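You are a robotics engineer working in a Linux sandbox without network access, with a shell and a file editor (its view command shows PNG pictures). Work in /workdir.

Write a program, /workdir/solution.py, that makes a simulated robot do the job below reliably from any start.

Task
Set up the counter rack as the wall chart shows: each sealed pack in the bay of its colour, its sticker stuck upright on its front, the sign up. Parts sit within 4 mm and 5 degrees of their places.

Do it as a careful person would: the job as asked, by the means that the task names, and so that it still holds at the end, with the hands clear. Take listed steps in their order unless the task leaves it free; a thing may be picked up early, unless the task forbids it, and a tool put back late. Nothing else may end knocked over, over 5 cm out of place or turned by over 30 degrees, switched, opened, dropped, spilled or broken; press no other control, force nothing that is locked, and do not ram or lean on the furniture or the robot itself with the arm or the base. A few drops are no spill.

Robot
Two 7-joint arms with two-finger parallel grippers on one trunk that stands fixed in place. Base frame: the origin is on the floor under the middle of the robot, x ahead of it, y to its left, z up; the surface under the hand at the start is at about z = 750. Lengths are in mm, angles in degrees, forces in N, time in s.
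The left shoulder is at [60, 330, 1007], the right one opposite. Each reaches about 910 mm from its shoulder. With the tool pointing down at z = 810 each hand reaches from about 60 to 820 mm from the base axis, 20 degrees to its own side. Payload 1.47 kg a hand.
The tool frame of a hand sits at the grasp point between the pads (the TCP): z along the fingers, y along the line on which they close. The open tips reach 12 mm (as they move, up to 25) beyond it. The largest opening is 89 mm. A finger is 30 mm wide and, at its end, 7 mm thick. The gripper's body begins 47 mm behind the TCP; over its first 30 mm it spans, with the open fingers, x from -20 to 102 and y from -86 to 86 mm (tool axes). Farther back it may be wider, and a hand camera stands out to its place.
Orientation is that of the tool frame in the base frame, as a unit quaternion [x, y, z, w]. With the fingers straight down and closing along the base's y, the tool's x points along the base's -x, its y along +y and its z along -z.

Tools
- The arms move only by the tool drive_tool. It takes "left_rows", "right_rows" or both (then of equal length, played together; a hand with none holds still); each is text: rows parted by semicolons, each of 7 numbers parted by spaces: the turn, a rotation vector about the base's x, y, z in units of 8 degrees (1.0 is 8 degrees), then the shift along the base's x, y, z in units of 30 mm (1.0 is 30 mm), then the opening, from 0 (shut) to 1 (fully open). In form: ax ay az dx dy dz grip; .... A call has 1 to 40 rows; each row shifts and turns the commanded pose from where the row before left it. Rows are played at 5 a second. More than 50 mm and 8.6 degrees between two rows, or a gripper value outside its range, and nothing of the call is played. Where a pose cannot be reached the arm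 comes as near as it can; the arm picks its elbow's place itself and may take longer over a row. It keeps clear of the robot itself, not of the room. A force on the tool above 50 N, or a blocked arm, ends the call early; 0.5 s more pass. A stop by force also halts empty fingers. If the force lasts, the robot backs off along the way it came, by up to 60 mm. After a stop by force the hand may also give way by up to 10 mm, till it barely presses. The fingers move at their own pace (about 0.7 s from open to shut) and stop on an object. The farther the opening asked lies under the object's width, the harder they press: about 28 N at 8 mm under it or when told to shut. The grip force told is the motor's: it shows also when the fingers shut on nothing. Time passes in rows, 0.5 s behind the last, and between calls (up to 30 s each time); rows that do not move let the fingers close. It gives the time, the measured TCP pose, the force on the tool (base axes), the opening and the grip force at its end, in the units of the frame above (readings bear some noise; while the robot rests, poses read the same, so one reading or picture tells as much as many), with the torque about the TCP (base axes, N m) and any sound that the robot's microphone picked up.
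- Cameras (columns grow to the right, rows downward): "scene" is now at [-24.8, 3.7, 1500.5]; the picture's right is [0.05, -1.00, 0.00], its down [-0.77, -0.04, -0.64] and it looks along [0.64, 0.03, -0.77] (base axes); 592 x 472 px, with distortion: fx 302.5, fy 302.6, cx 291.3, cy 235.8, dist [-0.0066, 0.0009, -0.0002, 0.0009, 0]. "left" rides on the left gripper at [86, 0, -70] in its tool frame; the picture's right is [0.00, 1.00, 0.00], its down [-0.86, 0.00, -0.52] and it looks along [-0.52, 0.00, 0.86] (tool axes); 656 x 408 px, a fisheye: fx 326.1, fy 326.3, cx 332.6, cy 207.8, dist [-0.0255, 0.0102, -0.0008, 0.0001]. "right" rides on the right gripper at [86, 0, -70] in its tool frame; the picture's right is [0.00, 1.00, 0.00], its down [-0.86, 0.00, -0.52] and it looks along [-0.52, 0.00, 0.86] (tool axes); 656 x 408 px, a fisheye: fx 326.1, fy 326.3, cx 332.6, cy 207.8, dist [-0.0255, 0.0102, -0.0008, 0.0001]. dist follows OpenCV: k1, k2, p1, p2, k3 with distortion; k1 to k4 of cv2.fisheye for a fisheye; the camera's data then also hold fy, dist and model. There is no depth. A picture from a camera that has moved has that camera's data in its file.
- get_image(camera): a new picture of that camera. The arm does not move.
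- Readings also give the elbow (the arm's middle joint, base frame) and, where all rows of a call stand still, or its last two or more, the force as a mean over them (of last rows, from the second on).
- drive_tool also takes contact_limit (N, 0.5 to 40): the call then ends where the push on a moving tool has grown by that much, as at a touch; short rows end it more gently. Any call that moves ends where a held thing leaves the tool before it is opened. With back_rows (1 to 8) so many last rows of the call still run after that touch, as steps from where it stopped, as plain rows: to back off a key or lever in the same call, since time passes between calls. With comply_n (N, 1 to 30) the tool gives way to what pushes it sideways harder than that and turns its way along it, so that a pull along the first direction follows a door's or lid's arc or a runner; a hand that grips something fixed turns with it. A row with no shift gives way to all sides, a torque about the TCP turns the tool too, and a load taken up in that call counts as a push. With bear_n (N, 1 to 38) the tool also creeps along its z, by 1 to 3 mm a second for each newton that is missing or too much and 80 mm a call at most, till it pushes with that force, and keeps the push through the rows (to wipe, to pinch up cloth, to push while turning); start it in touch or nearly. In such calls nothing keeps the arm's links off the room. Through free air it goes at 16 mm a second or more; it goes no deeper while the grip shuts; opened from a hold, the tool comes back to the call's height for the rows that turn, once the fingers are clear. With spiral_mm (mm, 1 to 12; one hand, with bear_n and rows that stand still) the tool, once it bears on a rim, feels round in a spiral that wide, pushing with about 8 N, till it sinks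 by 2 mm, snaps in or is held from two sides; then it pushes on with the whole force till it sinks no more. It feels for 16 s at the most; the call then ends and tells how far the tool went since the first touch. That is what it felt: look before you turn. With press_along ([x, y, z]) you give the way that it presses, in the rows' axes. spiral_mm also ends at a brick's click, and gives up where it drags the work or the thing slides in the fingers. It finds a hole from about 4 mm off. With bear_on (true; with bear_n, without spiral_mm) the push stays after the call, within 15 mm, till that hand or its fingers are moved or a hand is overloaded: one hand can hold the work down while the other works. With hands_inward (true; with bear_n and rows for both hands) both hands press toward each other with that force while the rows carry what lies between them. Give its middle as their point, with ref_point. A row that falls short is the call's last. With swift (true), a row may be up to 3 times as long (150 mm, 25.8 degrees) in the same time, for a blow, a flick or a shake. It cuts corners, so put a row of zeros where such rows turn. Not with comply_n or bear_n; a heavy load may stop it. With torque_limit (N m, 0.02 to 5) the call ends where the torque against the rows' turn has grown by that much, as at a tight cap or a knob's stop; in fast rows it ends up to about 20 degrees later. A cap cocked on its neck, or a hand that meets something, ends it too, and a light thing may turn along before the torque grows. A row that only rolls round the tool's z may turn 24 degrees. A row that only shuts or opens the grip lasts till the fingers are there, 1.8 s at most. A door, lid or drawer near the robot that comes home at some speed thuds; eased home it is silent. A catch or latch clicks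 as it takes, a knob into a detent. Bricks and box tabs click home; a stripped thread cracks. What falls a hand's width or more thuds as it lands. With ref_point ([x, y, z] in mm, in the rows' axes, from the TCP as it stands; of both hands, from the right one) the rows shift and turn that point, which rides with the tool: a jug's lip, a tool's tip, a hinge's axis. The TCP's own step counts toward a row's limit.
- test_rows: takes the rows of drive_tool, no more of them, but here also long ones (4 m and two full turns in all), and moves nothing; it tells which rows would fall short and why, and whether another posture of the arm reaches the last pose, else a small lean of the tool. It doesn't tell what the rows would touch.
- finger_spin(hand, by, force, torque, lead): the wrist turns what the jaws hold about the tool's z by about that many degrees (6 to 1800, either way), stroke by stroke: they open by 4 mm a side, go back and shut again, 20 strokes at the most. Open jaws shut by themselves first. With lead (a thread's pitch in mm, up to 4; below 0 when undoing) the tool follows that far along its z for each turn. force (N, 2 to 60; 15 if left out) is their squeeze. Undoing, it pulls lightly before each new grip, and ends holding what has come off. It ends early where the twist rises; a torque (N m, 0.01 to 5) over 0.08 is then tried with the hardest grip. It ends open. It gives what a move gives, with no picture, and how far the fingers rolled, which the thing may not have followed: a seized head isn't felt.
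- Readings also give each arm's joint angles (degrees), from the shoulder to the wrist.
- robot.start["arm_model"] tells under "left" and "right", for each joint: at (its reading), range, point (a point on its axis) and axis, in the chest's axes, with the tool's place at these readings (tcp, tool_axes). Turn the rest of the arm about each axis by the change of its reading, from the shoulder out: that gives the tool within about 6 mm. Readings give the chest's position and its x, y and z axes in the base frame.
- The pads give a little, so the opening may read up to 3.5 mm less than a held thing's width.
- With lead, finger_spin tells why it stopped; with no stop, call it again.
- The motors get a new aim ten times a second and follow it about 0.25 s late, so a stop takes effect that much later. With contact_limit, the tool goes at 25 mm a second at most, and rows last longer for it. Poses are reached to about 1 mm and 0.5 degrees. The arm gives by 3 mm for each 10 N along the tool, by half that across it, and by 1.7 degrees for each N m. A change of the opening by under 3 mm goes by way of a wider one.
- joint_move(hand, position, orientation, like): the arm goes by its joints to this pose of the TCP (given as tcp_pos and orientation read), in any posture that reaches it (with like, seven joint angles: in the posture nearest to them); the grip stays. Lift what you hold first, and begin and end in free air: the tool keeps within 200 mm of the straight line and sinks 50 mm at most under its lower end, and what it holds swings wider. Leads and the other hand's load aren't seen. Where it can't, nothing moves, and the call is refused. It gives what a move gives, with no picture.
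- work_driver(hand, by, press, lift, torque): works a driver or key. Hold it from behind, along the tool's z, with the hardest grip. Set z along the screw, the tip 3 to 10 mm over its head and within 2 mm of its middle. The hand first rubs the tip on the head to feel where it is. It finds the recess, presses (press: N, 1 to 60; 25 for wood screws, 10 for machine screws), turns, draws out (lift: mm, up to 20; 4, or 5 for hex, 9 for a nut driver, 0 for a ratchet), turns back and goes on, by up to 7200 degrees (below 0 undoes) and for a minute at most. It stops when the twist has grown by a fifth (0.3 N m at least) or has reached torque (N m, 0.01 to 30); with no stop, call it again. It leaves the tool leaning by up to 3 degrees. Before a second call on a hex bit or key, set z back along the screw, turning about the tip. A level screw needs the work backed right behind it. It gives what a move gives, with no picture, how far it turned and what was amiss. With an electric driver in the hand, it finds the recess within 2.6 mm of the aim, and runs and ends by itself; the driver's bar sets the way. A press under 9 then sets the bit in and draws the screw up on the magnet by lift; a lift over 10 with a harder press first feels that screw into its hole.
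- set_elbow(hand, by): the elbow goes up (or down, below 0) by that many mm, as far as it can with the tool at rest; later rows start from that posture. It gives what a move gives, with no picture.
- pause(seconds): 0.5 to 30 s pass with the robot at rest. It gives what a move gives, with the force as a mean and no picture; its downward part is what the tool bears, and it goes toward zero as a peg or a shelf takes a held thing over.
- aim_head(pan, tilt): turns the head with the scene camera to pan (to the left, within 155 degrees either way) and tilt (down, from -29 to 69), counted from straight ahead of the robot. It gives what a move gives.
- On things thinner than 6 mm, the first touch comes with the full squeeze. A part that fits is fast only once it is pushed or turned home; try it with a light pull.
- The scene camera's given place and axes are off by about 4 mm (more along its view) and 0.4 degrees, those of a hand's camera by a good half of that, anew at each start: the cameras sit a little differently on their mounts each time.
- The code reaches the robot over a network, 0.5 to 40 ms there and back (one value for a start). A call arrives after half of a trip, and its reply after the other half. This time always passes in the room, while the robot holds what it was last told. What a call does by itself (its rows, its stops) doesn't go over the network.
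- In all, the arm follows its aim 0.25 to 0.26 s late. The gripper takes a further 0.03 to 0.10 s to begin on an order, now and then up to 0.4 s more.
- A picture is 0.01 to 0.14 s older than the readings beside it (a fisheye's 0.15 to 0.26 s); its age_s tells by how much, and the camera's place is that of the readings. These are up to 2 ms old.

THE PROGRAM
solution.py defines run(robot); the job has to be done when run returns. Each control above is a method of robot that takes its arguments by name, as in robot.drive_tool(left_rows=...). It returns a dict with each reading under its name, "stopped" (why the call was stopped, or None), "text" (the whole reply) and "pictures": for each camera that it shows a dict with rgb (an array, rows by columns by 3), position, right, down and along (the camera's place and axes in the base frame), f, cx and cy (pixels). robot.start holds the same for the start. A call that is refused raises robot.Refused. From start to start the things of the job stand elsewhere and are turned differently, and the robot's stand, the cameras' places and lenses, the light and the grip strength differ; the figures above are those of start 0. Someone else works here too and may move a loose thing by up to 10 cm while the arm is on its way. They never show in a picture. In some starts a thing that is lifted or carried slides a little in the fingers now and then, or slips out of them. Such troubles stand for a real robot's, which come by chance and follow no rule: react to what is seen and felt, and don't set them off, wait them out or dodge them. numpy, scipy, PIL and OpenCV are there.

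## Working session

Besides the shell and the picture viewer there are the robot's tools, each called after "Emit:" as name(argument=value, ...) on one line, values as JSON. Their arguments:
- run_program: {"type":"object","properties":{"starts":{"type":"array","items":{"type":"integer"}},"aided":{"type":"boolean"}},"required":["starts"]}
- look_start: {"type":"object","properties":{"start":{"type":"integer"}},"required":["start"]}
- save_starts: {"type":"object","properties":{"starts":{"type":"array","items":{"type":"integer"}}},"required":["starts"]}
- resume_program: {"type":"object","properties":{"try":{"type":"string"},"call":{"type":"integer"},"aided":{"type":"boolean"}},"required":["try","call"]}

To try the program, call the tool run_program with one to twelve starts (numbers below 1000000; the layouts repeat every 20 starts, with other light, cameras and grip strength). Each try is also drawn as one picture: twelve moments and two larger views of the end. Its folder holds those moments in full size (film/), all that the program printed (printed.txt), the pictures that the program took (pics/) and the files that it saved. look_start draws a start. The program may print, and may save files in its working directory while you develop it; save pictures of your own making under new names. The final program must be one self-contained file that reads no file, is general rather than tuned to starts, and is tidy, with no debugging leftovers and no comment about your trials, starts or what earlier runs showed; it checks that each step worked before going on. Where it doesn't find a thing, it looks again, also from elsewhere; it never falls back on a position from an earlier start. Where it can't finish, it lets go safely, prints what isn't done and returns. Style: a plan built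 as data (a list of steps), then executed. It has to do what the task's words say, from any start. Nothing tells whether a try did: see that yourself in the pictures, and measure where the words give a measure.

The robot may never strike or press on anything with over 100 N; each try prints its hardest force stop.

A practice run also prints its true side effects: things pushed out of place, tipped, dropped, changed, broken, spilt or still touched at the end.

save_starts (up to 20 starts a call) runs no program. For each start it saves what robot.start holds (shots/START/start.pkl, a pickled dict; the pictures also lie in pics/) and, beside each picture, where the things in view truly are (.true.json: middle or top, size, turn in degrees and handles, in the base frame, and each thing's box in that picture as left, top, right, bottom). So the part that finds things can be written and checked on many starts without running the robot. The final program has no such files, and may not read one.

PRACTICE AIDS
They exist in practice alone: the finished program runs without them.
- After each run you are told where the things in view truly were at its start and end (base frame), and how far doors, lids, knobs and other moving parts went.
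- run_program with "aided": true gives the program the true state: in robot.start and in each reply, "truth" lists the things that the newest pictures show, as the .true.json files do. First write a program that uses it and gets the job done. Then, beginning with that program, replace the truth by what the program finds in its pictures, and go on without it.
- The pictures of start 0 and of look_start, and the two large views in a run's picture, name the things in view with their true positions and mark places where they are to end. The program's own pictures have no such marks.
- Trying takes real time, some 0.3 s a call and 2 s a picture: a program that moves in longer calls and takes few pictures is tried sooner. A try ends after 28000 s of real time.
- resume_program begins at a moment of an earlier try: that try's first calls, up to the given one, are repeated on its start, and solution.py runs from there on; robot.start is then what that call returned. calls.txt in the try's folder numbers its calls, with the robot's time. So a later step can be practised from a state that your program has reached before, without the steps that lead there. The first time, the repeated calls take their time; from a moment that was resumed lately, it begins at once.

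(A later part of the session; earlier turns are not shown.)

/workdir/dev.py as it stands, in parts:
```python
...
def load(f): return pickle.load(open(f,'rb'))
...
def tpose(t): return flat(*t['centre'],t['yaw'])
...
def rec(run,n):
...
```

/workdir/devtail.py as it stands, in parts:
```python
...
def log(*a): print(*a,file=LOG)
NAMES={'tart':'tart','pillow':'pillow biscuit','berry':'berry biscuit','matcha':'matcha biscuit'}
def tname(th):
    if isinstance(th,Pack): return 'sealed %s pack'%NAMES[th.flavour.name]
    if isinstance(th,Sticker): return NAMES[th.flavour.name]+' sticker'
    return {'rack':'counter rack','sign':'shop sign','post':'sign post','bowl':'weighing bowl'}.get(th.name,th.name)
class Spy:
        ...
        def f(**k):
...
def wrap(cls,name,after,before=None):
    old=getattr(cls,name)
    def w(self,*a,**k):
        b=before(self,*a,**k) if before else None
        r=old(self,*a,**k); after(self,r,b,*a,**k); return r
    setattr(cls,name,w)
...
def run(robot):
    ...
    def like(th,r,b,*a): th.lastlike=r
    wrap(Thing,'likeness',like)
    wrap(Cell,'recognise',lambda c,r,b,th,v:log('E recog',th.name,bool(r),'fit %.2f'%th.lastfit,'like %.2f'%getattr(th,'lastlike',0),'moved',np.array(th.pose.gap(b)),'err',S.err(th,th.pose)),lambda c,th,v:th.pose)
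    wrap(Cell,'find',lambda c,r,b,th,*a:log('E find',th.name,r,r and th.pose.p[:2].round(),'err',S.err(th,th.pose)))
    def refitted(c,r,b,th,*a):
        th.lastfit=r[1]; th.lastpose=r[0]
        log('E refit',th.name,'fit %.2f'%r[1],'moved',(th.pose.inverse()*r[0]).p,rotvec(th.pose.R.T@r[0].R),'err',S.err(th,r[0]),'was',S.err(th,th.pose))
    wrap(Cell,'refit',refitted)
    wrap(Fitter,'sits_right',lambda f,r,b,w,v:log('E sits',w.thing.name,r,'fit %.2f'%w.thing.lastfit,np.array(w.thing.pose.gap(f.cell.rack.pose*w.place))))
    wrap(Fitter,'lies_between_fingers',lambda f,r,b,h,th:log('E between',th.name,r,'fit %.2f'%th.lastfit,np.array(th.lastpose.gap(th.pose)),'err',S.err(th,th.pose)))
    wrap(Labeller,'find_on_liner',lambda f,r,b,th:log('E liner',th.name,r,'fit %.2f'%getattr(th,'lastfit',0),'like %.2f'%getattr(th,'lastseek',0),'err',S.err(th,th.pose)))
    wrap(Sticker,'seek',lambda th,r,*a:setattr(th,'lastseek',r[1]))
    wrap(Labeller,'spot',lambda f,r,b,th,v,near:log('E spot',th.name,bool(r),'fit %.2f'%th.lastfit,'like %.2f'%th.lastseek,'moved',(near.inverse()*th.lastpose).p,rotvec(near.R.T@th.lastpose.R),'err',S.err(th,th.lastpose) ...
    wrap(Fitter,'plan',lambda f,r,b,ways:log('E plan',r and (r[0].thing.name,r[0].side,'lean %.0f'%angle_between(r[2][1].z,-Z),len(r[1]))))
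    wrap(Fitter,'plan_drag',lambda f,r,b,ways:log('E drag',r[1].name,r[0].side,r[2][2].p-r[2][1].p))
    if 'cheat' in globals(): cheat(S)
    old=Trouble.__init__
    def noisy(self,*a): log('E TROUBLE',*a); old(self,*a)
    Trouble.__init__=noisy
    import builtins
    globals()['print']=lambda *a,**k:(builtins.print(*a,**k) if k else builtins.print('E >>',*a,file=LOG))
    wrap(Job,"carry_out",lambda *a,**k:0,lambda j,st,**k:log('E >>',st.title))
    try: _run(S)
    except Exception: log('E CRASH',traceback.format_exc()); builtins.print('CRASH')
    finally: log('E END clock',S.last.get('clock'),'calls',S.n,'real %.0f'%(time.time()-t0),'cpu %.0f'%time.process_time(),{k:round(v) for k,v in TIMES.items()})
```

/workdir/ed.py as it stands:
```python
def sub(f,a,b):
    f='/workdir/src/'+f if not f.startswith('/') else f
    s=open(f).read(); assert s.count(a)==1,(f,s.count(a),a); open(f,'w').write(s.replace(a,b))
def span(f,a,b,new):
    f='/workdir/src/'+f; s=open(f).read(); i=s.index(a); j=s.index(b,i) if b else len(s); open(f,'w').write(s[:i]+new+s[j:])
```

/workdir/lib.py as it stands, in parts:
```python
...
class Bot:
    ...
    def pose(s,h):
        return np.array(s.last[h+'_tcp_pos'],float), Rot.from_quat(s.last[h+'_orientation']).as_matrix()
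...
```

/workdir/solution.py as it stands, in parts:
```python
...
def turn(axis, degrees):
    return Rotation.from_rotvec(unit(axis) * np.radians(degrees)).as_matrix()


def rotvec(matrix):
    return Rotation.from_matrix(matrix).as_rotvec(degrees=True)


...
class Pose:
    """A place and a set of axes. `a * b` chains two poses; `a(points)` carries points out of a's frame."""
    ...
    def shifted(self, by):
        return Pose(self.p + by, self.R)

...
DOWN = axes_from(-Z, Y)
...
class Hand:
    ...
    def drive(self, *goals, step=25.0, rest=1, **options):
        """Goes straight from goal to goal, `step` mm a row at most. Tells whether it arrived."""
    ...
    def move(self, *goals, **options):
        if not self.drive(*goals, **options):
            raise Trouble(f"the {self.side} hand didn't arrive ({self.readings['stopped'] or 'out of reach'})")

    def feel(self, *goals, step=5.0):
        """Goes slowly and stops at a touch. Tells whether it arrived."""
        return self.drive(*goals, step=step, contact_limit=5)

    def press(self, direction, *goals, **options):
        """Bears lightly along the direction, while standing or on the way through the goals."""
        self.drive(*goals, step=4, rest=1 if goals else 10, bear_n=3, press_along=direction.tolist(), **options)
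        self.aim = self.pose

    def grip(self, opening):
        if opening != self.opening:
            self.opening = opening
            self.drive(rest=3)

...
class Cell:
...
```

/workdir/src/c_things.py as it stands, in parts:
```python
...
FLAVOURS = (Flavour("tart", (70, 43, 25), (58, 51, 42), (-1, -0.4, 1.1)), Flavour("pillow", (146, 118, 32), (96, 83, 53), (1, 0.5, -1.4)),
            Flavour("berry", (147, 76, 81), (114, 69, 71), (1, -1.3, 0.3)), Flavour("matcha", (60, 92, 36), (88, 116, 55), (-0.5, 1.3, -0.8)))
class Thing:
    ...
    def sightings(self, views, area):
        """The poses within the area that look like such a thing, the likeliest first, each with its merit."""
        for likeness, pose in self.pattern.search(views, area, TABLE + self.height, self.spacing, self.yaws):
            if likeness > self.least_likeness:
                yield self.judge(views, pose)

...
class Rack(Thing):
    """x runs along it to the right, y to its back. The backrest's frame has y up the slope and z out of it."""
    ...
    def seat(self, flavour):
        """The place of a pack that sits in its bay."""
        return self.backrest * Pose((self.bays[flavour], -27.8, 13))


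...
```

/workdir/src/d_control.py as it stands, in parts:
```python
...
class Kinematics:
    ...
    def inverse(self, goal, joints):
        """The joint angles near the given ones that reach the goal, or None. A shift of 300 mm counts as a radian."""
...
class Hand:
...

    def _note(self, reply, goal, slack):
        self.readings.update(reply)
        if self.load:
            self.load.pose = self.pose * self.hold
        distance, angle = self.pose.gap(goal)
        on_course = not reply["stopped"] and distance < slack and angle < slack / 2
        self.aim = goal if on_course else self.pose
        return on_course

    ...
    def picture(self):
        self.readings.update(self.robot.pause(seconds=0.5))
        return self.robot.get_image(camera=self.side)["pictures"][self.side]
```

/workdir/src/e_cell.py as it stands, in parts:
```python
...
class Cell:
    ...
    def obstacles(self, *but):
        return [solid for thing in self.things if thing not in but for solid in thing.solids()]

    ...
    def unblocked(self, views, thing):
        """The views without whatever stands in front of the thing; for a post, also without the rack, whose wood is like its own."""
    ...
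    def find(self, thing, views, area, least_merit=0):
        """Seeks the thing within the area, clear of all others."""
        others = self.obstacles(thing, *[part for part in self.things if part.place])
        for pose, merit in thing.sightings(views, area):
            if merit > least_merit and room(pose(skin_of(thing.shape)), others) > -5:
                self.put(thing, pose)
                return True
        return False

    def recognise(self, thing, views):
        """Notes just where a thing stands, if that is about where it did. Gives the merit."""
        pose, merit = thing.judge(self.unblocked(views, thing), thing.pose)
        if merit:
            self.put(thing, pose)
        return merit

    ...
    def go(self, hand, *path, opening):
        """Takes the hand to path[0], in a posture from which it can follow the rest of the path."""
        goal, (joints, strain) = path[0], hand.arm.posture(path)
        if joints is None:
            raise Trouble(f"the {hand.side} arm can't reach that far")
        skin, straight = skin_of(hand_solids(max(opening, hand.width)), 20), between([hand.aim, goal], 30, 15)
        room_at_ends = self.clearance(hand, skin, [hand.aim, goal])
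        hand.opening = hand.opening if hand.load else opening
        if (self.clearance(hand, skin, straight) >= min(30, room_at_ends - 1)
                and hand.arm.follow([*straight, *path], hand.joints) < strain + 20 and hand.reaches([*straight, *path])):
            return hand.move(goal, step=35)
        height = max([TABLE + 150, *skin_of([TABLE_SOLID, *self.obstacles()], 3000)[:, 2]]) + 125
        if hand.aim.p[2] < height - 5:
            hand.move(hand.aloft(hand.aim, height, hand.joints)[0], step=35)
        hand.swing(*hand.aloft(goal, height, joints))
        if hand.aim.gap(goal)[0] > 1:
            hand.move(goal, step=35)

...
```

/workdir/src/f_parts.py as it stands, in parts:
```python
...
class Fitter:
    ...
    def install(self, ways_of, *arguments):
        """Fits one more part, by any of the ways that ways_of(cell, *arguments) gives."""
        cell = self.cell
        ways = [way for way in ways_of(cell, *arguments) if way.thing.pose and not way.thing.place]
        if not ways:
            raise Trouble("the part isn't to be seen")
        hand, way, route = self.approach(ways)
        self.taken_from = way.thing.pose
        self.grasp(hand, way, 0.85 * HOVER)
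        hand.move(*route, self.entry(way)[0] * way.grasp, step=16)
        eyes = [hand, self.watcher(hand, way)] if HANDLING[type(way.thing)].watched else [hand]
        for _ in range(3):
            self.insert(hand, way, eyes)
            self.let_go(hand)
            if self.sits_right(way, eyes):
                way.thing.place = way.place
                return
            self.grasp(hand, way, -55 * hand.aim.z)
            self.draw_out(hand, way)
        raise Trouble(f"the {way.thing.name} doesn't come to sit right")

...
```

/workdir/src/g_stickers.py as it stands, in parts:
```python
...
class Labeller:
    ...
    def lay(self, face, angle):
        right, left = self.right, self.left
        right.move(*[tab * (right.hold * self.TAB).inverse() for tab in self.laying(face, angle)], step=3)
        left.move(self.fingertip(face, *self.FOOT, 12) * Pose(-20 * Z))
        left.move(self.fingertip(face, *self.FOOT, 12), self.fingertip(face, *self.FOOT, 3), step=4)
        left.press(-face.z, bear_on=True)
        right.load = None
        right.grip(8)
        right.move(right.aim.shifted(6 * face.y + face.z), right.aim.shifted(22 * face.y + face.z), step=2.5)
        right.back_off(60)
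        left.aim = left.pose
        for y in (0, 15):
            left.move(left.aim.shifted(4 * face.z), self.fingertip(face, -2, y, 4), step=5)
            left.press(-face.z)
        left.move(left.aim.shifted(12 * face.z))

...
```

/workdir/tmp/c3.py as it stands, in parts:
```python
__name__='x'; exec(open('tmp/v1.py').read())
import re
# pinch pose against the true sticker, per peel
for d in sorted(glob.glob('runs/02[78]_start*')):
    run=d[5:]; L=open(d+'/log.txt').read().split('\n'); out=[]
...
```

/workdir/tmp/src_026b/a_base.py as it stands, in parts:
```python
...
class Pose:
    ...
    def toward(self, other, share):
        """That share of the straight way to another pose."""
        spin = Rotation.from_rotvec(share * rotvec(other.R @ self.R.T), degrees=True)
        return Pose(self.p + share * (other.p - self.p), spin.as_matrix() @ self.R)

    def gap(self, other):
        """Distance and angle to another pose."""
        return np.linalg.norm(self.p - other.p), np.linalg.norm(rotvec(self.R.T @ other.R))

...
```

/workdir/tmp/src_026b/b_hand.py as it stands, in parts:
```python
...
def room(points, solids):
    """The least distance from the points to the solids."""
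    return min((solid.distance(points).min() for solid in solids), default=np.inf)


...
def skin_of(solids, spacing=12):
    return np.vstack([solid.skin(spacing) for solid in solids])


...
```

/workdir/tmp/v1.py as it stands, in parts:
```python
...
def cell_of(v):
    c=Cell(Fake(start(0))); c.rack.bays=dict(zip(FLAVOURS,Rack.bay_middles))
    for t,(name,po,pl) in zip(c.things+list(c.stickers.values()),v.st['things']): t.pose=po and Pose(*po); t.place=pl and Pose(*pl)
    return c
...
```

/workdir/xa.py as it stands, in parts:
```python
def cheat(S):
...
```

```bash
cd /workdir && awk '/E >> stick on the tart/,/E >> stick on the berry/' runs/028_start46/log.txt | cut -c1-190 | head -90
```

```text
E >> stick on the tart sticker
  #115 drive l stick/go [ 620 -141 1024] F [0.5, -0.1, -1.2] w 0.0  
  #116 joint l carry_out/stick/go/swing [ 594  208 1025] F [0.3, 0.3, -0.3] w 0.0  [ -4   6  -4 118  73  67 173]
  #117 drive l stick/go [594 208 887] F [-0.5, 0.7, -0.3] w 0.0  
  #119 drive r find_on_liner/go [ 570 -366  915] F [0.4, -0.3, 0.5] w 40.4  
  #121 pic r find_on_liner/look
E recog sticker stand True fit 1.00 like 0.86 moved [1.7 0.1] err [-1.4  0.4  0. ] y-0.3 t0/0
E liner tart sticker True fit 1.00 like 0.90 err [-0.7  0.4 -1.1] y-0.3 t60/60
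  #123 drive r peel/go [ 625 -363  885] F [-0.2, 1.3, 0.1] w 20.3  
  #125 pic r fetch/peel/look
  #126 drive r fetch/peel/feel [ 622 -348  842] F [-0.6, -0.2, 0.1] w 20.3  
  #127 drive r fetch/peel/grip [ 622 -348  842] F [-0.3, -1.0, -0.3] w 0.7  
  #128 drive r fetch/peel [ 603 -352  850] F [-0.2, -0.1, -0.2] w 0.7  
  #129 drive r stick/carry [629  80 897] F [0.1, 0.9, 0.1] w 0.7  
  #130 drive r carry_out/stick [630  80 877] F [0.2, -0.6, 0.0] w 0.7  
  #132 pic l stick/measure/look
E recog rack True fit 0.95 like 0.48 moved [0.8 0. ] err [0.9 1.  0. ] y0.0 t0/0
E spot tart sticker True fit 1.00 like 0.77 moved [ 2.2  1.1 -0. ] [-0.   0.  -2.2] err [ 0.4  0.4 -0.1] y0.2 t100/100
  #133 drive r stick/lay [653  84 869] F [-0.4, -0.8, -0.3] w 0.7  
  #134 drive l stick/lay [620 131 846] F [-0.5, 0.9, -0.8] w 0.0  
  #135 drive l stick/lay [633 115 833] F [0.7, -0.4, 0.2] w 0.0  
  #136 drive l stick/lay/press [635 114 833] F [-3.5, 0.9, 2.3] w 0.0  
  #137 drive r stick/lay/grip [653  84 870] F [-0.4, -0.2, -0.5] w 7.8  
  #138 drive r stick/lay [663  82 889] F [-0.1, 0.2, -0.2] w 7.8  
  #139 drive r lay/back_off [652  64 945] F [-0.3, 0.7, -0.4] w 7.8  
  #140 drive l stick/lay [641 109 847] F [0.6, 0.3, -0.7] w 0.0  
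  #141 drive l stick/lay/press [642 109 846] F [-2.1, 0.8, 0.6] w 0.0  
  #142 drive l stick/lay [648 109 860] F [-0.1, 0.9, -0.6] w 0.0  
  #143 drive l stick/lay/press [650 109 858] F [-1.8, 0.1, -0.1] w 0.0  
  #144 drive l stick/lay [641 109 865] F [0.3, 0.2, -1.3] w 0.0  
  #145 drive l carry_out/stick [595 208 888] F [-1.0, 0.5, 0.0] w 0.0  
  #147 pic l stick/check/look
E recog rack True fit 0.97 like 0.60 moved [0.4 0. ] err [0.5 0.9 0. ] y0.0 t0/0
E spot tart sticker True fit 1.00 like 0.85 moved [ 2.3 -0.4  0. ] [0.  0.  0.2] err [ 0.2  0.2 -0.5] y0.2 t60/60
E >> stick on the pillow sticker
  #149 drive l stick/go [592 129 887] F [0.3, -0.8, -0.5] w 0.0  
  #151 drive r find_on_liner/go [ 570 -372  915] F [-0.3, -0.1, -0.1] w 40.1  
  #153 pic r find_on_liner/look
E recog sticker stand True fit 1.00 like 0.86 moved [0.3 0.1] err [-1.1  0.2  0. ] y-0.2 t0/0
E liner pillow sticker True fit 1.00 like 0.90 err [-0.3  0.1 -0.1] y-0.2 t60/60
  #155 drive r peel/go [ 641 -463  885] F [-0.9, 0.0, -0.3] w 20.1  
  #157 pic r fetch/peel/look
  #158 drive r fetch/peel/feel [ 639 -448  843] F [-0.1, 0.1, 0.7] w 20.1  
  #159 drive r fetch/peel/grip [ 639 -448  843] F [-0.3, 0.4, 0.0] w 0.4  
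  #160 drive r fetch/peel [ 620 -452  851] F [0.3, -0.2, -0.2] w 0.4  
  #161 drive r stick/carry [623  -1 897] F [0.4, 0.4, -0.1] w 0.4  
  #162 drive r carry_out/stick [623  -1 877] F [1.0, -0.3, 0.8] w 0.4  
  #164 pic l stick/measure/look
E recog rack True fit 1.00 like 0.51 moved [0.1 0.1] err [0.7 0.9 0. ] y-0.0 t0/0
E spot pillow sticker True fit 1.00 like 0.73 moved [-1.4  0.9  0. ] [-0.  -0.   1.5] err [-0.6 -0.3 -0.4] y-0.4 t100/100
  #165 drive r stick/lay [646  -4 870] F [0.3, 0.5, 0.0] w 0.4  
  #166 drive l stick/lay [618  51 847] F [0.3, 0.0, -0.7] w 0.0  
  #167 drive l stick/lay [631  35 834] F [0.0, 0.1, -0.4] w 0.0  
  #168 drive l stick/lay/press [632  35 834] F [-1.6, 1.1, 2.7] w 0.0  
  #169 drive r stick/lay/grip [646  -4 870] F [0.1, -0.2, 0.6] w 8.0  
  #170 drive r stick/lay [657  -4 890] F [0.4, 1.1, 0.0] w 8.0  
  #171 drive r lay/back_off [646 -26 944] F [0.4, 0.5, 0.3] w 8.0  
  #172 drive l stick/lay [637  31 847] F [-0.5, 0.2, -0.3] w 0.0  
  #173 drive l stick/lay/press [638  30 845] F [-3.2, 0.5, 1.7] w 0.0  
  #174 drive l stick/lay [645  30 861] F [-0.6, 0.2, -0.5] w 0.0  
  #175 drive l stick/lay/press [647  31 860] F [-0.5, -0.1, 0.3] w 0.0  
  #176 drive l stick/lay [637  31 865] F [0.1, 0.0, -0.1] w 0.0  
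  #177 drive l carry_out/stick [591 128 886] F [0.3, -0.5, -0.8] w 0.0  
  #179 pic l stick/check/look
E recog rack True fit 0.99 like 0.51 moved [0.5 0. ] err [1.1 1.1 0. ] y-0.0 t0/0
E spot pillow sticker True fit 1.00 like 0.82 moved [ 4.5  0.5 -0. ] [ 0.   0.  -0.5] err [ 0.9  0.2 -1. ] y-0.2 t60/60
E >> The pillow sticker sits 5 mm and 0 degrees off its place.
E >> stick on the berry sticker
```

```bash
cd /workdir && cat > tmp/exp1.py <<'EOF'

def run(robot):
    np.set_printoptions(suppress=True,precision=1,linewidth=200)
    c=Cell(robot); R,L=c.hands['right'],c.hands['left']
    A=Pose((520,-300,1000),turn(X,15)@DOWN); B=Pose((560,-50,980),turn(Z,40)@turn(Y,-15)@DOWN); C=Pose((450,400,1000),DOWN)
    def show(t): print(t,'R',R.pose.p-R.aim.p,rotvec(R.pose.R@R.aim.R.T),'L',L.pose.p-L.aim.p)
    L.move(C); R.move(A); show('A')
    for i in range(4): R.move(B); R.move(A); show('plain')
    for i in range(4): R.move(B); L.move(C.shifted(20*Z)); R.move(A); L.move(C); show('other moves')
    for i in range(4): R.move(B); R.feel(B.shifted(-20*Z)); R.move(A); show('feel')
    for i in range(4): R.move(B); R.grip(0); R.grip(20); R.move(A); show('grip')
    for i in range(4): R.move(B); robot.pause(seconds=0.5); R.move(A); show('pause')
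    for i in range(3): R.move(B); L.press(-Z); L.move(C); R.move(A); show('press')
    for i in range(3):
        R.drive(rest=3); show('rest')
    for i in range(4):
        d=A.p-R.pose.p; goal=R.aim.shifted(d); R.drive(goal,rest=2); print('corr',d,'->',R.pose.p-A.p)
    print(R.readings['text'])
EOF
cat src/[a-y]_*.py tmp/exp1.py > solution.py
```

```text
(no output)
```

Emit:
run_program(starts=[46], aided=true)

```text
start 46: the program ran to its end; ended at 187 s after 85 calls; force stops 0; side effects: none; picture: runs/029_start46/film.png
truly, at the start (base frame, mm): counter rack middle [671.0, -26.0, 796.0], turned -93.0 degrees; sealed tart pack middle [609.0, 282.0, 763.0], turned -178.0 degrees; tart sticker middle [616.0, -336.0, 805.0], turned -79.0 degrees; sealed pillow biscuit pack middle [529.0, 126.0, 763.0], turned -172.0 degrees; pillow biscuit sticker middle [635.0, -434.0, 805.0], turned -79.0 degrees; sealed berry biscuit pack middle [517.0, 297.0, 763.0], turned -174.0 degrees; berry biscuit sticker middle [607.0, -287.0, 805.0], turned -79.0 degrees; sealed matcha biscuit pack middle [691.0, 296.0, 763.0], turned 175.0 degrees; matcha biscuit sticker middle [625.0, -385.0, 805.0], turned -79.0 degrees; sign post middle [492.0, -83.0, 757.0], turned -134.0 degrees; sign post middle [564.0, -42.0, 757.0], turned -133.0 degrees; shop sign middle [515.0, -322.0, 776.0], turned -99.0 degrees; sticker stand middle [621.0, -361.0, 780.0], turned -79.0 degrees; mix label middle [785.0, -280.0, 750.0], turned -78.0 degrees
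truly, at the end (base frame, mm): counter rack middle [671.0, -26.0, 796.0], turned -93.0 degrees; sealed tart pack middle [609.0, 282.0, 763.0], turned -178.0 degrees; tart sticker middle [616.0, -336.0, 805.0], turned -79.0 degrees; sealed pillow biscuit pack middle [529.0, 126.0, 763.0], turned -172.0 degrees; pillow biscuit sticker middle [635.0, -434.0, 805.0], turned -79.0 degrees; sealed berry biscuit pack middle [517.0, 297.0, 763.0], turned -174.0 degrees; berry biscuit sticker middle [607.0, -287.0, 805.0], turned -79.0 degrees; sealed matcha biscuit pack middle [691.0, 296.0, 763.0], turned 175.0 degrees; matcha biscuit sticker middle [625.0, -385.0, 805.0], turned -79.0 degrees; sign post middle [492.0, -83.0, 757.0], turned -134.0 degrees; sign post middle [564.0, -42.0, 757.0], turned -133.0 degrees; shop sign middle [515.0, -322.0, 776.0], turned -99.0 degrees; sticker stand middle [621.0, -361.0, 780.0], turned -79.0 degrees; mix label middle [785.0, -280.0, 750.0], turned -78.0 degrees; tart label middle [835.0, -265.0, 750.0], turned -98.0 degrees; tongs middle [800.0, -75.0, 765.0], turned -84.0 degrees
-0.6]
plain R [-0.1  0.6  0.6] [ 0.1 -0.   0.2] L [ 0.2 -0.5 -0.6]
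plain R [0.  0.2 0.8] [-0.1  0.   0. ] L [ 0.3 -0.5 -0.6]
other moves R [-0.2  1.1  0.5] [-0.1  0.1  0.1] L [ 0.2 -1.  -0.5]
other moves R [ 0.5 -0.1  1. ] [ 0.1 -0.1 -0.1] L [ 0.7 -0.6 -0.2]
other moves R [ 0.2 -0.1  0. ] [ 0.2 -0.   0.1] L [ 0.5 -0.6 -0.6]
other moves R [-0.4  0.6  0.3] [0.2 0.1 0.2] L [ 0.4  0.3 -0.9]
feel R [ 0.6  0.6 -0.7] [ 0.1 -0.2 -0. ] L [ 0.5  0.  -0.8]
feel R [-0.4 -0.3 -0.6] [ 0.1 -0.1 -0. ] L [ 0.5  0.  -0.7]
feel R [ 0.2 -0.3  0.8] [0.1 0.1 0. ] L [ 0.5  0.  -0.8]
feel R [ 0.4 -0.4 -0.5] [0.1 0.1 0. ] L [ 0.5  0.1 -0.8]
grip R [ 0.3 -0.1 -0.7] [-0.1 -0.1 -0.1] L [ 0.5  0.1 -0.8]
grip R [-0.9  0.2 -0.2] [ 0.2 -0.1 -0.2] L [ 0.5  0.1 -0.8]
grip R [ 0.1 -0.3 -0.2] [-0.1 -0.1  0.1] L [ 0.5  0.1 -0.8]
grip R [ 0.3  0.4 -0.5] [-0.1  0.  -0.1] L [ 0.4  0.1 -0.8]
pause R [-0.2 -0.2 -0.2] [0.2 0.1 0.1] L [ 0.5  0.  -0.8]
pause R [-0.2  0.7 -0.5] [ 0.2 -0.2 -0. ] L [ 0.5  0.1 -0.8]
pause R [ 0.2 -0.7 -0.6] [0.1 0.  0. ] L [ 0.5  0.  -0.8]
pause R [ 0.2  0.5 -0.3] [0.1 0.  0. ] L [ 0.5  0.1 -0.8]
press R [ 0.1 -0.8 -3. ] [-0.1 -0.1 -0. ] L [-0.1 -0.3 -0.1]
press R [-0.5  0.8 -1.1] [ 0.1  0.1 -0.1] L [-0.1  0.2  0.1]
press R [-0.7  0.3 -2.1] [-0.1  0.  -0.1] L [-0.5 -0.6 -0.1]
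rest R [-0.6  0.6 -2.1] [-0.2  0.   0. ] L [-0.5 -0.5 -0.1]
rest R [-0.6  0.7 -2.1] [-0.2  0.   0. ] L [-0.5 -0.5 -0.1]
rest R [-0.6  0.7 -2.1] [-0.2  0.   0. ] L [-0.5 -0.5 -0.1]
corr [ 0.6 -0.7  2.1] -> [ 0.9 -0.1  0.5]
corr [-0.9  0.1 -0.5] -> [-0.2  0.2  0.4]
corr [ 0.2 -0.2 -0.4] -> [ 0.7 -0.8 -0.5]
corr [-0.7  0.8  0.5] -> [-0.3  0.   0.3]
clock: 186.6
left_tcp_pos: [449.5, 399.6, 999.9]
left_orientation: [0.0, 1.0, 0.0, 0.0]
left_wrist_force: [0.4, -0.7, -0.1]
left_mean force: [-0.18, -0.13, 0.01]
left_torque: [0.04, 0.0, 0.0]
left_grip_width: 88.8
left_grip_force: 0.0
left_joint angles: [41.1, -22.6, -44.8, 126.9, -16.7, 70.4, -175.7]
left_elbow: [24.7, 409.2, 1293.3]
right_tcp_pos: [519.7, -300.0, 1000.3]
right_orientation: [0.0, 0.992, 0.129, 0.0]
right_wrist_force: [0.3, -0.4, 0.0]
right_mean force: [0.17, 0.17, 0.35]
right_torque: [0.0, 0.0, -0.04]
right_grip_width: 19.9
right_grip_force: 0.0
right_joint angles: [92.3, -40.1, -77.7, 114.4, -26.1, 72.5, -156.1]
right_elbow: [120.8, -506.9, 1238.2]
right joints allow a turn about the tool's z of: [360.0, -40.0]
chest position: [-0.1, -0.0, 1007.0]
chest axes: [[1.0, 0.0, 0.0], [0.0, 1.0, 0.0], [0.0, 0.0, 1.0]]
head pan, tilt: [-6.3, 48.9]
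```

```bash
cd /workdir && cat > tmp/p1.py <<'EOF'
__name__='x'; exec(open('tmp/v1.py').read())
# pack's offset along the rack: measured against true
out={}
for d in sorted(glob.glob('runs/02[78]_start*')):
    run=d[5:]; L=open(d+'/log.txt').read().split('\n'); row=[]
    for i,l in enumerate(L):
        if ' pic ' in l and ('sits_right' in l and 'pack' in [x for x in L[i:] if x.startswith('E sits') or x.startswith('E END')][0] or 'check/look' in l):
            n=int(l.split()[0][1:]); v=rec(run,n); c=cell_of(v)
            if 'sits_right' in l: names=[[x for x in L[i:] if x.startswith('E sits')][0].split()[2]]; kind='sits'
            else:
                nm=[x for x in L[i:] if x.startswith('E spot')][0].split()[2]; order=[f.name for f in FLAVOURS]; names=order[order.index(nm)+1:][:1]; kind='next'
            for nm in names:
                fl=[f for f in FLAVOURS if f.name==nm][0]; pk=c.packs[fl]
                if 'counter rack' not in v.T or 'sealed %s pack'%NAMES[nm] not in v.T: continue
                c.recognise(c.rack,[v]); pk.pose=place=c.rack.pose*c.rack.seat(fl)
                pose,fit=pk.fit(c.unblocked([v],pk),place,(3,1,1,0,0,2))
                tr=tpose(v.T['counter rack'][0]).shifted(-46*Z); t=v.T['sealed %s pack'%NAMES[nm]][0]
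                true=(tr*c.rack.seat(fl)).inverse()(t['centre']); m=(place.inverse()*pose)
                ty=(t['yaw']-v.T['counter rack'][0]['yaw']+180)%360-180
                out.setdefault((kind,nm),[]).append((m.p[0],true[0],m.p[1],true[1],m.p[2],true[2],rotvec(m.R)[2],ty,fit))
print(t)
for k,a in sorted(out.items()):
    a=np.array(a); e=a[:,0]-a[:,1]
    print(k,len(a),'true x sd %.2f max %.1f | err mean %.2f sd %.2f max %.1f | y true %.1f±%.1f meas %.1f±%.1f z true %.1f±%.1f meas %.1f±%.1f | yaw meas %.1f±%.1f true %.1f±%.1f fit %.2f'%(a[:,1].std(),abs(a[:,1]).max(),e.mean(),e.std(),abs(e).max(),a[:,3].mean(),a[:,3].std(),a[:,2].mean(),a[:,2].std(),a[:,5].mean(),a[:,5].std(),a[:,4].mean(),a[:,4].std(),a[:,6].mean(),a[:,6].std(),a[:,7].mean(),a[:,7].std(),a[:,8].min()), 'truemean %.1f'%a[:,1].mean())
EOF
OMP_NUM_THREADS=1 ./py tmp/p1.py
```

```text
{'name': 'sealed matcha biscuit pack', 'centre': [576.0, -128.0, 824.0], 'size': [56.0, 114.0, 26.0], 'yaw': -86.0, 'tilt': 60, 'foot_top_z': [768.0, 880.0]}
('next', 'berry') 13 true x sd 1.20 max 2.8 | err mean 0.30 sd 0.24 max 0.6 | y true 0.3±0.2 meas 0.4±0.2 z true 0.0±0.4 meas 0.1±0.2 | yaw meas -0.1±0.1 true 0.0±0.0 fit 0.83 truemean -0.4
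('next', 'matcha') 13 true x sd 0.63 max 1.7 | err mean 0.31 sd 0.43 max 0.9 | y true 0.3±0.2 meas 0.3±0.2 z true 0.0±0.4 meas -0.2±0.1 | yaw meas 0.0±0.1 true 0.0±0.0 fit 0.93 truemean -0.8
('next', 'pillow') 13 true x sd 0.88 max 2.2 | err mean 0.20 sd 0.49 max 1.2 | y true 0.4±0.2 meas 0.4±0.2 z true -0.1±0.3 meas 0.1±0.1 | yaw meas 0.5±0.3 true 0.0±0.0 fit 0.54 truemean 0.6
('sits', 'berry') 13 true x sd 1.19 max 2.8 | err mean 0.46 sd 0.31 max 0.9 | y true 0.3±0.2 meas 0.2±0.1 z true 0.1±0.3 meas 0.1±0.1 | yaw meas -0.0±0.1 true 0.0±0.0 fit 0.98 truemean -0.4
('sits', 'matcha') 13 true x sd 0.63 max 1.7 | err mean 0.48 sd 0.27 max 1.0 | y true 0.4±0.3 meas 0.1±0.1 z true -0.1±0.5 meas 0.0±0.1 | yaw meas -0.0±0.1 true 0.0±0.0 fit 0.98 truemean -0.8
('sits', 'pillow') 20 true x sd 1.12 max 2.2 | err mean -0.11 sd 0.51 max 0.8 | y true 0.3±0.2 meas 0.7±0.1 z true 0.1±0.3 meas -0.1±0.1 | yaw meas 0.1±0.1 true 0.0±0.0 fit 0.74 truemean 0.3
('sits', 'tart') 24 true x sd 0.91 max 1.8 | err mean -0.07 sd 0.37 max 0.7 | y true 0.4±0.3 meas 0.4±0.2 z true -0.2±0.5 meas -0.1±0.1 | yaw meas 0.2±0.1 true 0.0±0.0 fit 0.88 truemean 0.7
```

```bash
cd /workdir && cat > tmp/e.py <<'EOF'
from ed import *
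sub('e_cell.py','''        others = self.obstacles(thing, *[part for part in self.things if part.place])
        for pose, merit in thing.sightings(views, area):
            if merit > least_merit and room(pose(skin_of(thing.shape)), others) > -5:
''','''        skin, others = skin_of(thing.shape), self.obstacles(thing, *[part for part in self.things if part.place])
        for pose, merit in thing.sightings(views, area):
            if merit > least_merit and room(pose(skin), others) > -5 and room(pose(0.5 * skin), others) > 0:
''')
sub('d_control.py','''    def _note(self, reply, goal, slack):
''','''    def _note(self, reply, goal, slack):
        """Takes in a reply. A push by either hand resets the commanded pose, so `aim` is drawn toward the readings."""
''')
sub('d_control.py','''        self.aim = goal if on_course else self.pose
''','''        self.aim = goal.toward(self.pose, 0.5 if on_course else 1)
''')
sub('e_cell.py','''        if hand.aim.gap(goal)[0] > 1:
''','''        if hand.aim.gap(goal)[0] > 2:
''')
sub('f_parts.py','''                way.thing.place = way.place
                return
''','''                aside = cell.rack.pose.inverse()(way.thing.pose.p) - way.place.p
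                way.thing.place = way.place.shifted(aside * X)
                return
''')
sub('g_stickers.py','''        right.load = None
        right.grip(8)
''','''        right.aim, right.load = right.pose, None
        right.grip(8)
''')
EOF
./py tmp/e.py 2>&1 || PYTHONPATH=. python3 tmp/e.py; grep -n "aim" src/e_cell.py src/f_parts.py src/g_stickers.py | cut -c1-170
```

```text
src/e_cell.py:154:        skin, straight = skin_of(hand_solids(max(opening, hand.width)), 20), between([hand.aim, goal], 30, 15)
src/e_cell.py:155:        room_at_ends = self.clearance(hand, skin, [hand.aim, goal])
src/e_cell.py:161:        if hand.aim.p[2] < height - 5:
src/e_cell.py:162:            hand.move(hand.aloft(hand.aim, height, hand.joints)[0], step=35)
src/e_cell.py:164:        if hand.aim.gap(goal)[0] > 2:
src/e_cell.py:181:        routes = self.routes(hand.skin(), hand.aim, goal, hand.load)
src/f_parts.py:69:            self.grasp(hand, way, -55 * hand.aim.z)
src/f_parts.py:142:        if hand.feel(Pose(touch.p + 4 * Z, hand.aim.R)):
src/f_parts.py:145:            hand.press(-Z, hand.aim.shifted(by))
src/f_parts.py:147:        hand.move(hand.aim.shifted(HOVER), step=12)
src/f_parts.py:174:            hand.move(hand.aim.shifted(offset), step=10)
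src/f_parts.py:228:        hand.move(hand.aim.shifted(out * max(0, (second.p - way.thing.pose.p) @ out)), first * hand.hold.inverse(), step=8)
src/f_parts.py:240:                eyes[-1].drive(eyes[-1].aim.shifted(45 * Z) * Pose(-15 * Z))
src/g_stickers.py:119:                self.left.move(self.left.aim.shifted(25 * near.z))
src/g_stickers.py:133:        right.aim, right.load = right.pose, None
src/g_stickers.py:135:        right.move(right.aim.shifted(6 * face.y + face.z), right.aim.shifted(22 * face.y + face.z), step=2.5)
src/g_stickers.py:137:        left.aim = left.pose
src/g_stickers.py:139:            left.move(left.aim.shifted(4 * face.z), self.fingertip(face, -2, y, 4), step=5)
src/g_stickers.py:141:        left.move(left.aim.shifted(12 * face.z))
```

```bash
cd /workdir && cat > tmp/e.py <<'EOF'
from ed import *
sub('d_control.py','''        self.readings.update(self.robot.pause(seconds=0.5))
''','''        self._note(self.robot.pause(seconds=0.5), self.aim, 6)
''')
sub('/workdir/devtail.py','''    if 'cheat' in globals(): cheat(S)
''','''    OFF=open('offs.txt','w',buffering=1)
    wrap(Hand,'_note',lambda h,r,b,rep,goal,slack:OFF.write('#%d %s %s %.1f %.1f %s %s\\n'%(S.n,h.side[0],int(bool(rep['stopped'])),*h.pose.gap(goal),h.pose.p-goal.p,'/'.join(f.name for f in traceback.extract_stack()[-7:-2] if f.name not in('w','<lambda>')))))
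    if 'cheat' in globals(): cheat(S)
''')
EOF
PYTHONPATH=. python3 tmp/e.py; ./mk.sh /dev/null; cat > tmp/ev.py <<'EOF'
# end state from the last truth seen in an aided run
exec(open('dev.py').read())
for d in sorted(sum([glob.glob(f'/workdir/runs/{r}*') for r in sys.argv[1:]],[])):
    T={}
    for f in sorted(glob.glob(d+'/[0-9]*.pkl')):
        t=load(f)[1] or []; U={}
        for x in t: U.setdefault(x['name'],[]).append(x)
        T.update(U)
    r=tpose(T['counter rack'][0]).shifted(-46*Z); s=d.split('/')[-1][4:]
    for k,m in zip(NAMES,Rack.bay_middles):
        p=r.inverse()(T['sealed %s pack'%NAMES[k]][0]['centre']); st=T[NAMES[k]+' sticker'][0]; q=Rack.backrest.R.T@(r.inverse()(st['centre'])-p)
        s+=' | %s x%.0f st[%.1f %.1f] a%.0f'%(k[0],p[0]-m,q[0],q[1],(st['yaw']-T['counter rack'][0]['yaw']+180)%360-180)
    print(s)
EOF
./py tmp/ev.py 028
```

```text
start42 | t x2 st[-2.4 1.5] a0 | p x1 st[0.6 -0.8] a0 | b x-1 st[0.6 -0.3] a1 | m x-1 st[2.6 0.5] a0
start43 | t x-1 st[3.8 -0.8] a0 | p x1 st[-1.2 -0.8] a0 | b x2 st[-1.2 -0.3] a0 | m x-0 st[1.8 0.0] a0
start44 | t x-0 st[0.8 0.6] a0 | p x1 st[-1.2 0.6] a0 | b x2 st[-0.2 0.6] a1 | m x-1 st[1.8 0.5] a0
start46 | t x1 st[1.6 -0.8] a0 | p x2 st[2.6 0.1] a0 | b x1 st[3.6 1.5] a1 | m x0 st[1.6 0.1] a0
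start47 | t x2 st[-0.6 -0.8] a0 | p x1 st[0.4 0.6] a0 | b x-2 st[0.4 0.6] a0 | m x1 st[-1.6 2.8] a0
start48 | t x-0 st[-0.9 1.4] a0 | p x-0 st[-1.7 2.0] a0 | b x-2 st[0.2 1.8] a0 | m x-2 st[0.1 1.3] a-1
start50 | t x3 st[-0.4 1.4] a0 | p x2 st[-2.4 0.1] a0 | b x2 st[-1.4 0.1] a1 | m x-0 st[0.6 0.5] a0
start51 | t x-0 st[0.5 -0.8] a0 | p x3 st[-1.6 0.4] a-1 | b x-1 st[2.5 -0.7] a0 | m x-2 st[1.5 -0.8] a0
start52 | t x1 st[-2.0 0.6] a0 | p x0 st[-2.0 0.6] a0 | b x0 st[-3.0 1.4] a0 | m x-0 st[-1.0 2.8] a-1
start53 | t x-1 st[1.9 -0.0] a0 | p x-0 st[-1.0 0.1] a-1 | b x-2 st[1.0 0.5] a0 | m x1 st[1.0 0.5] a-1
```

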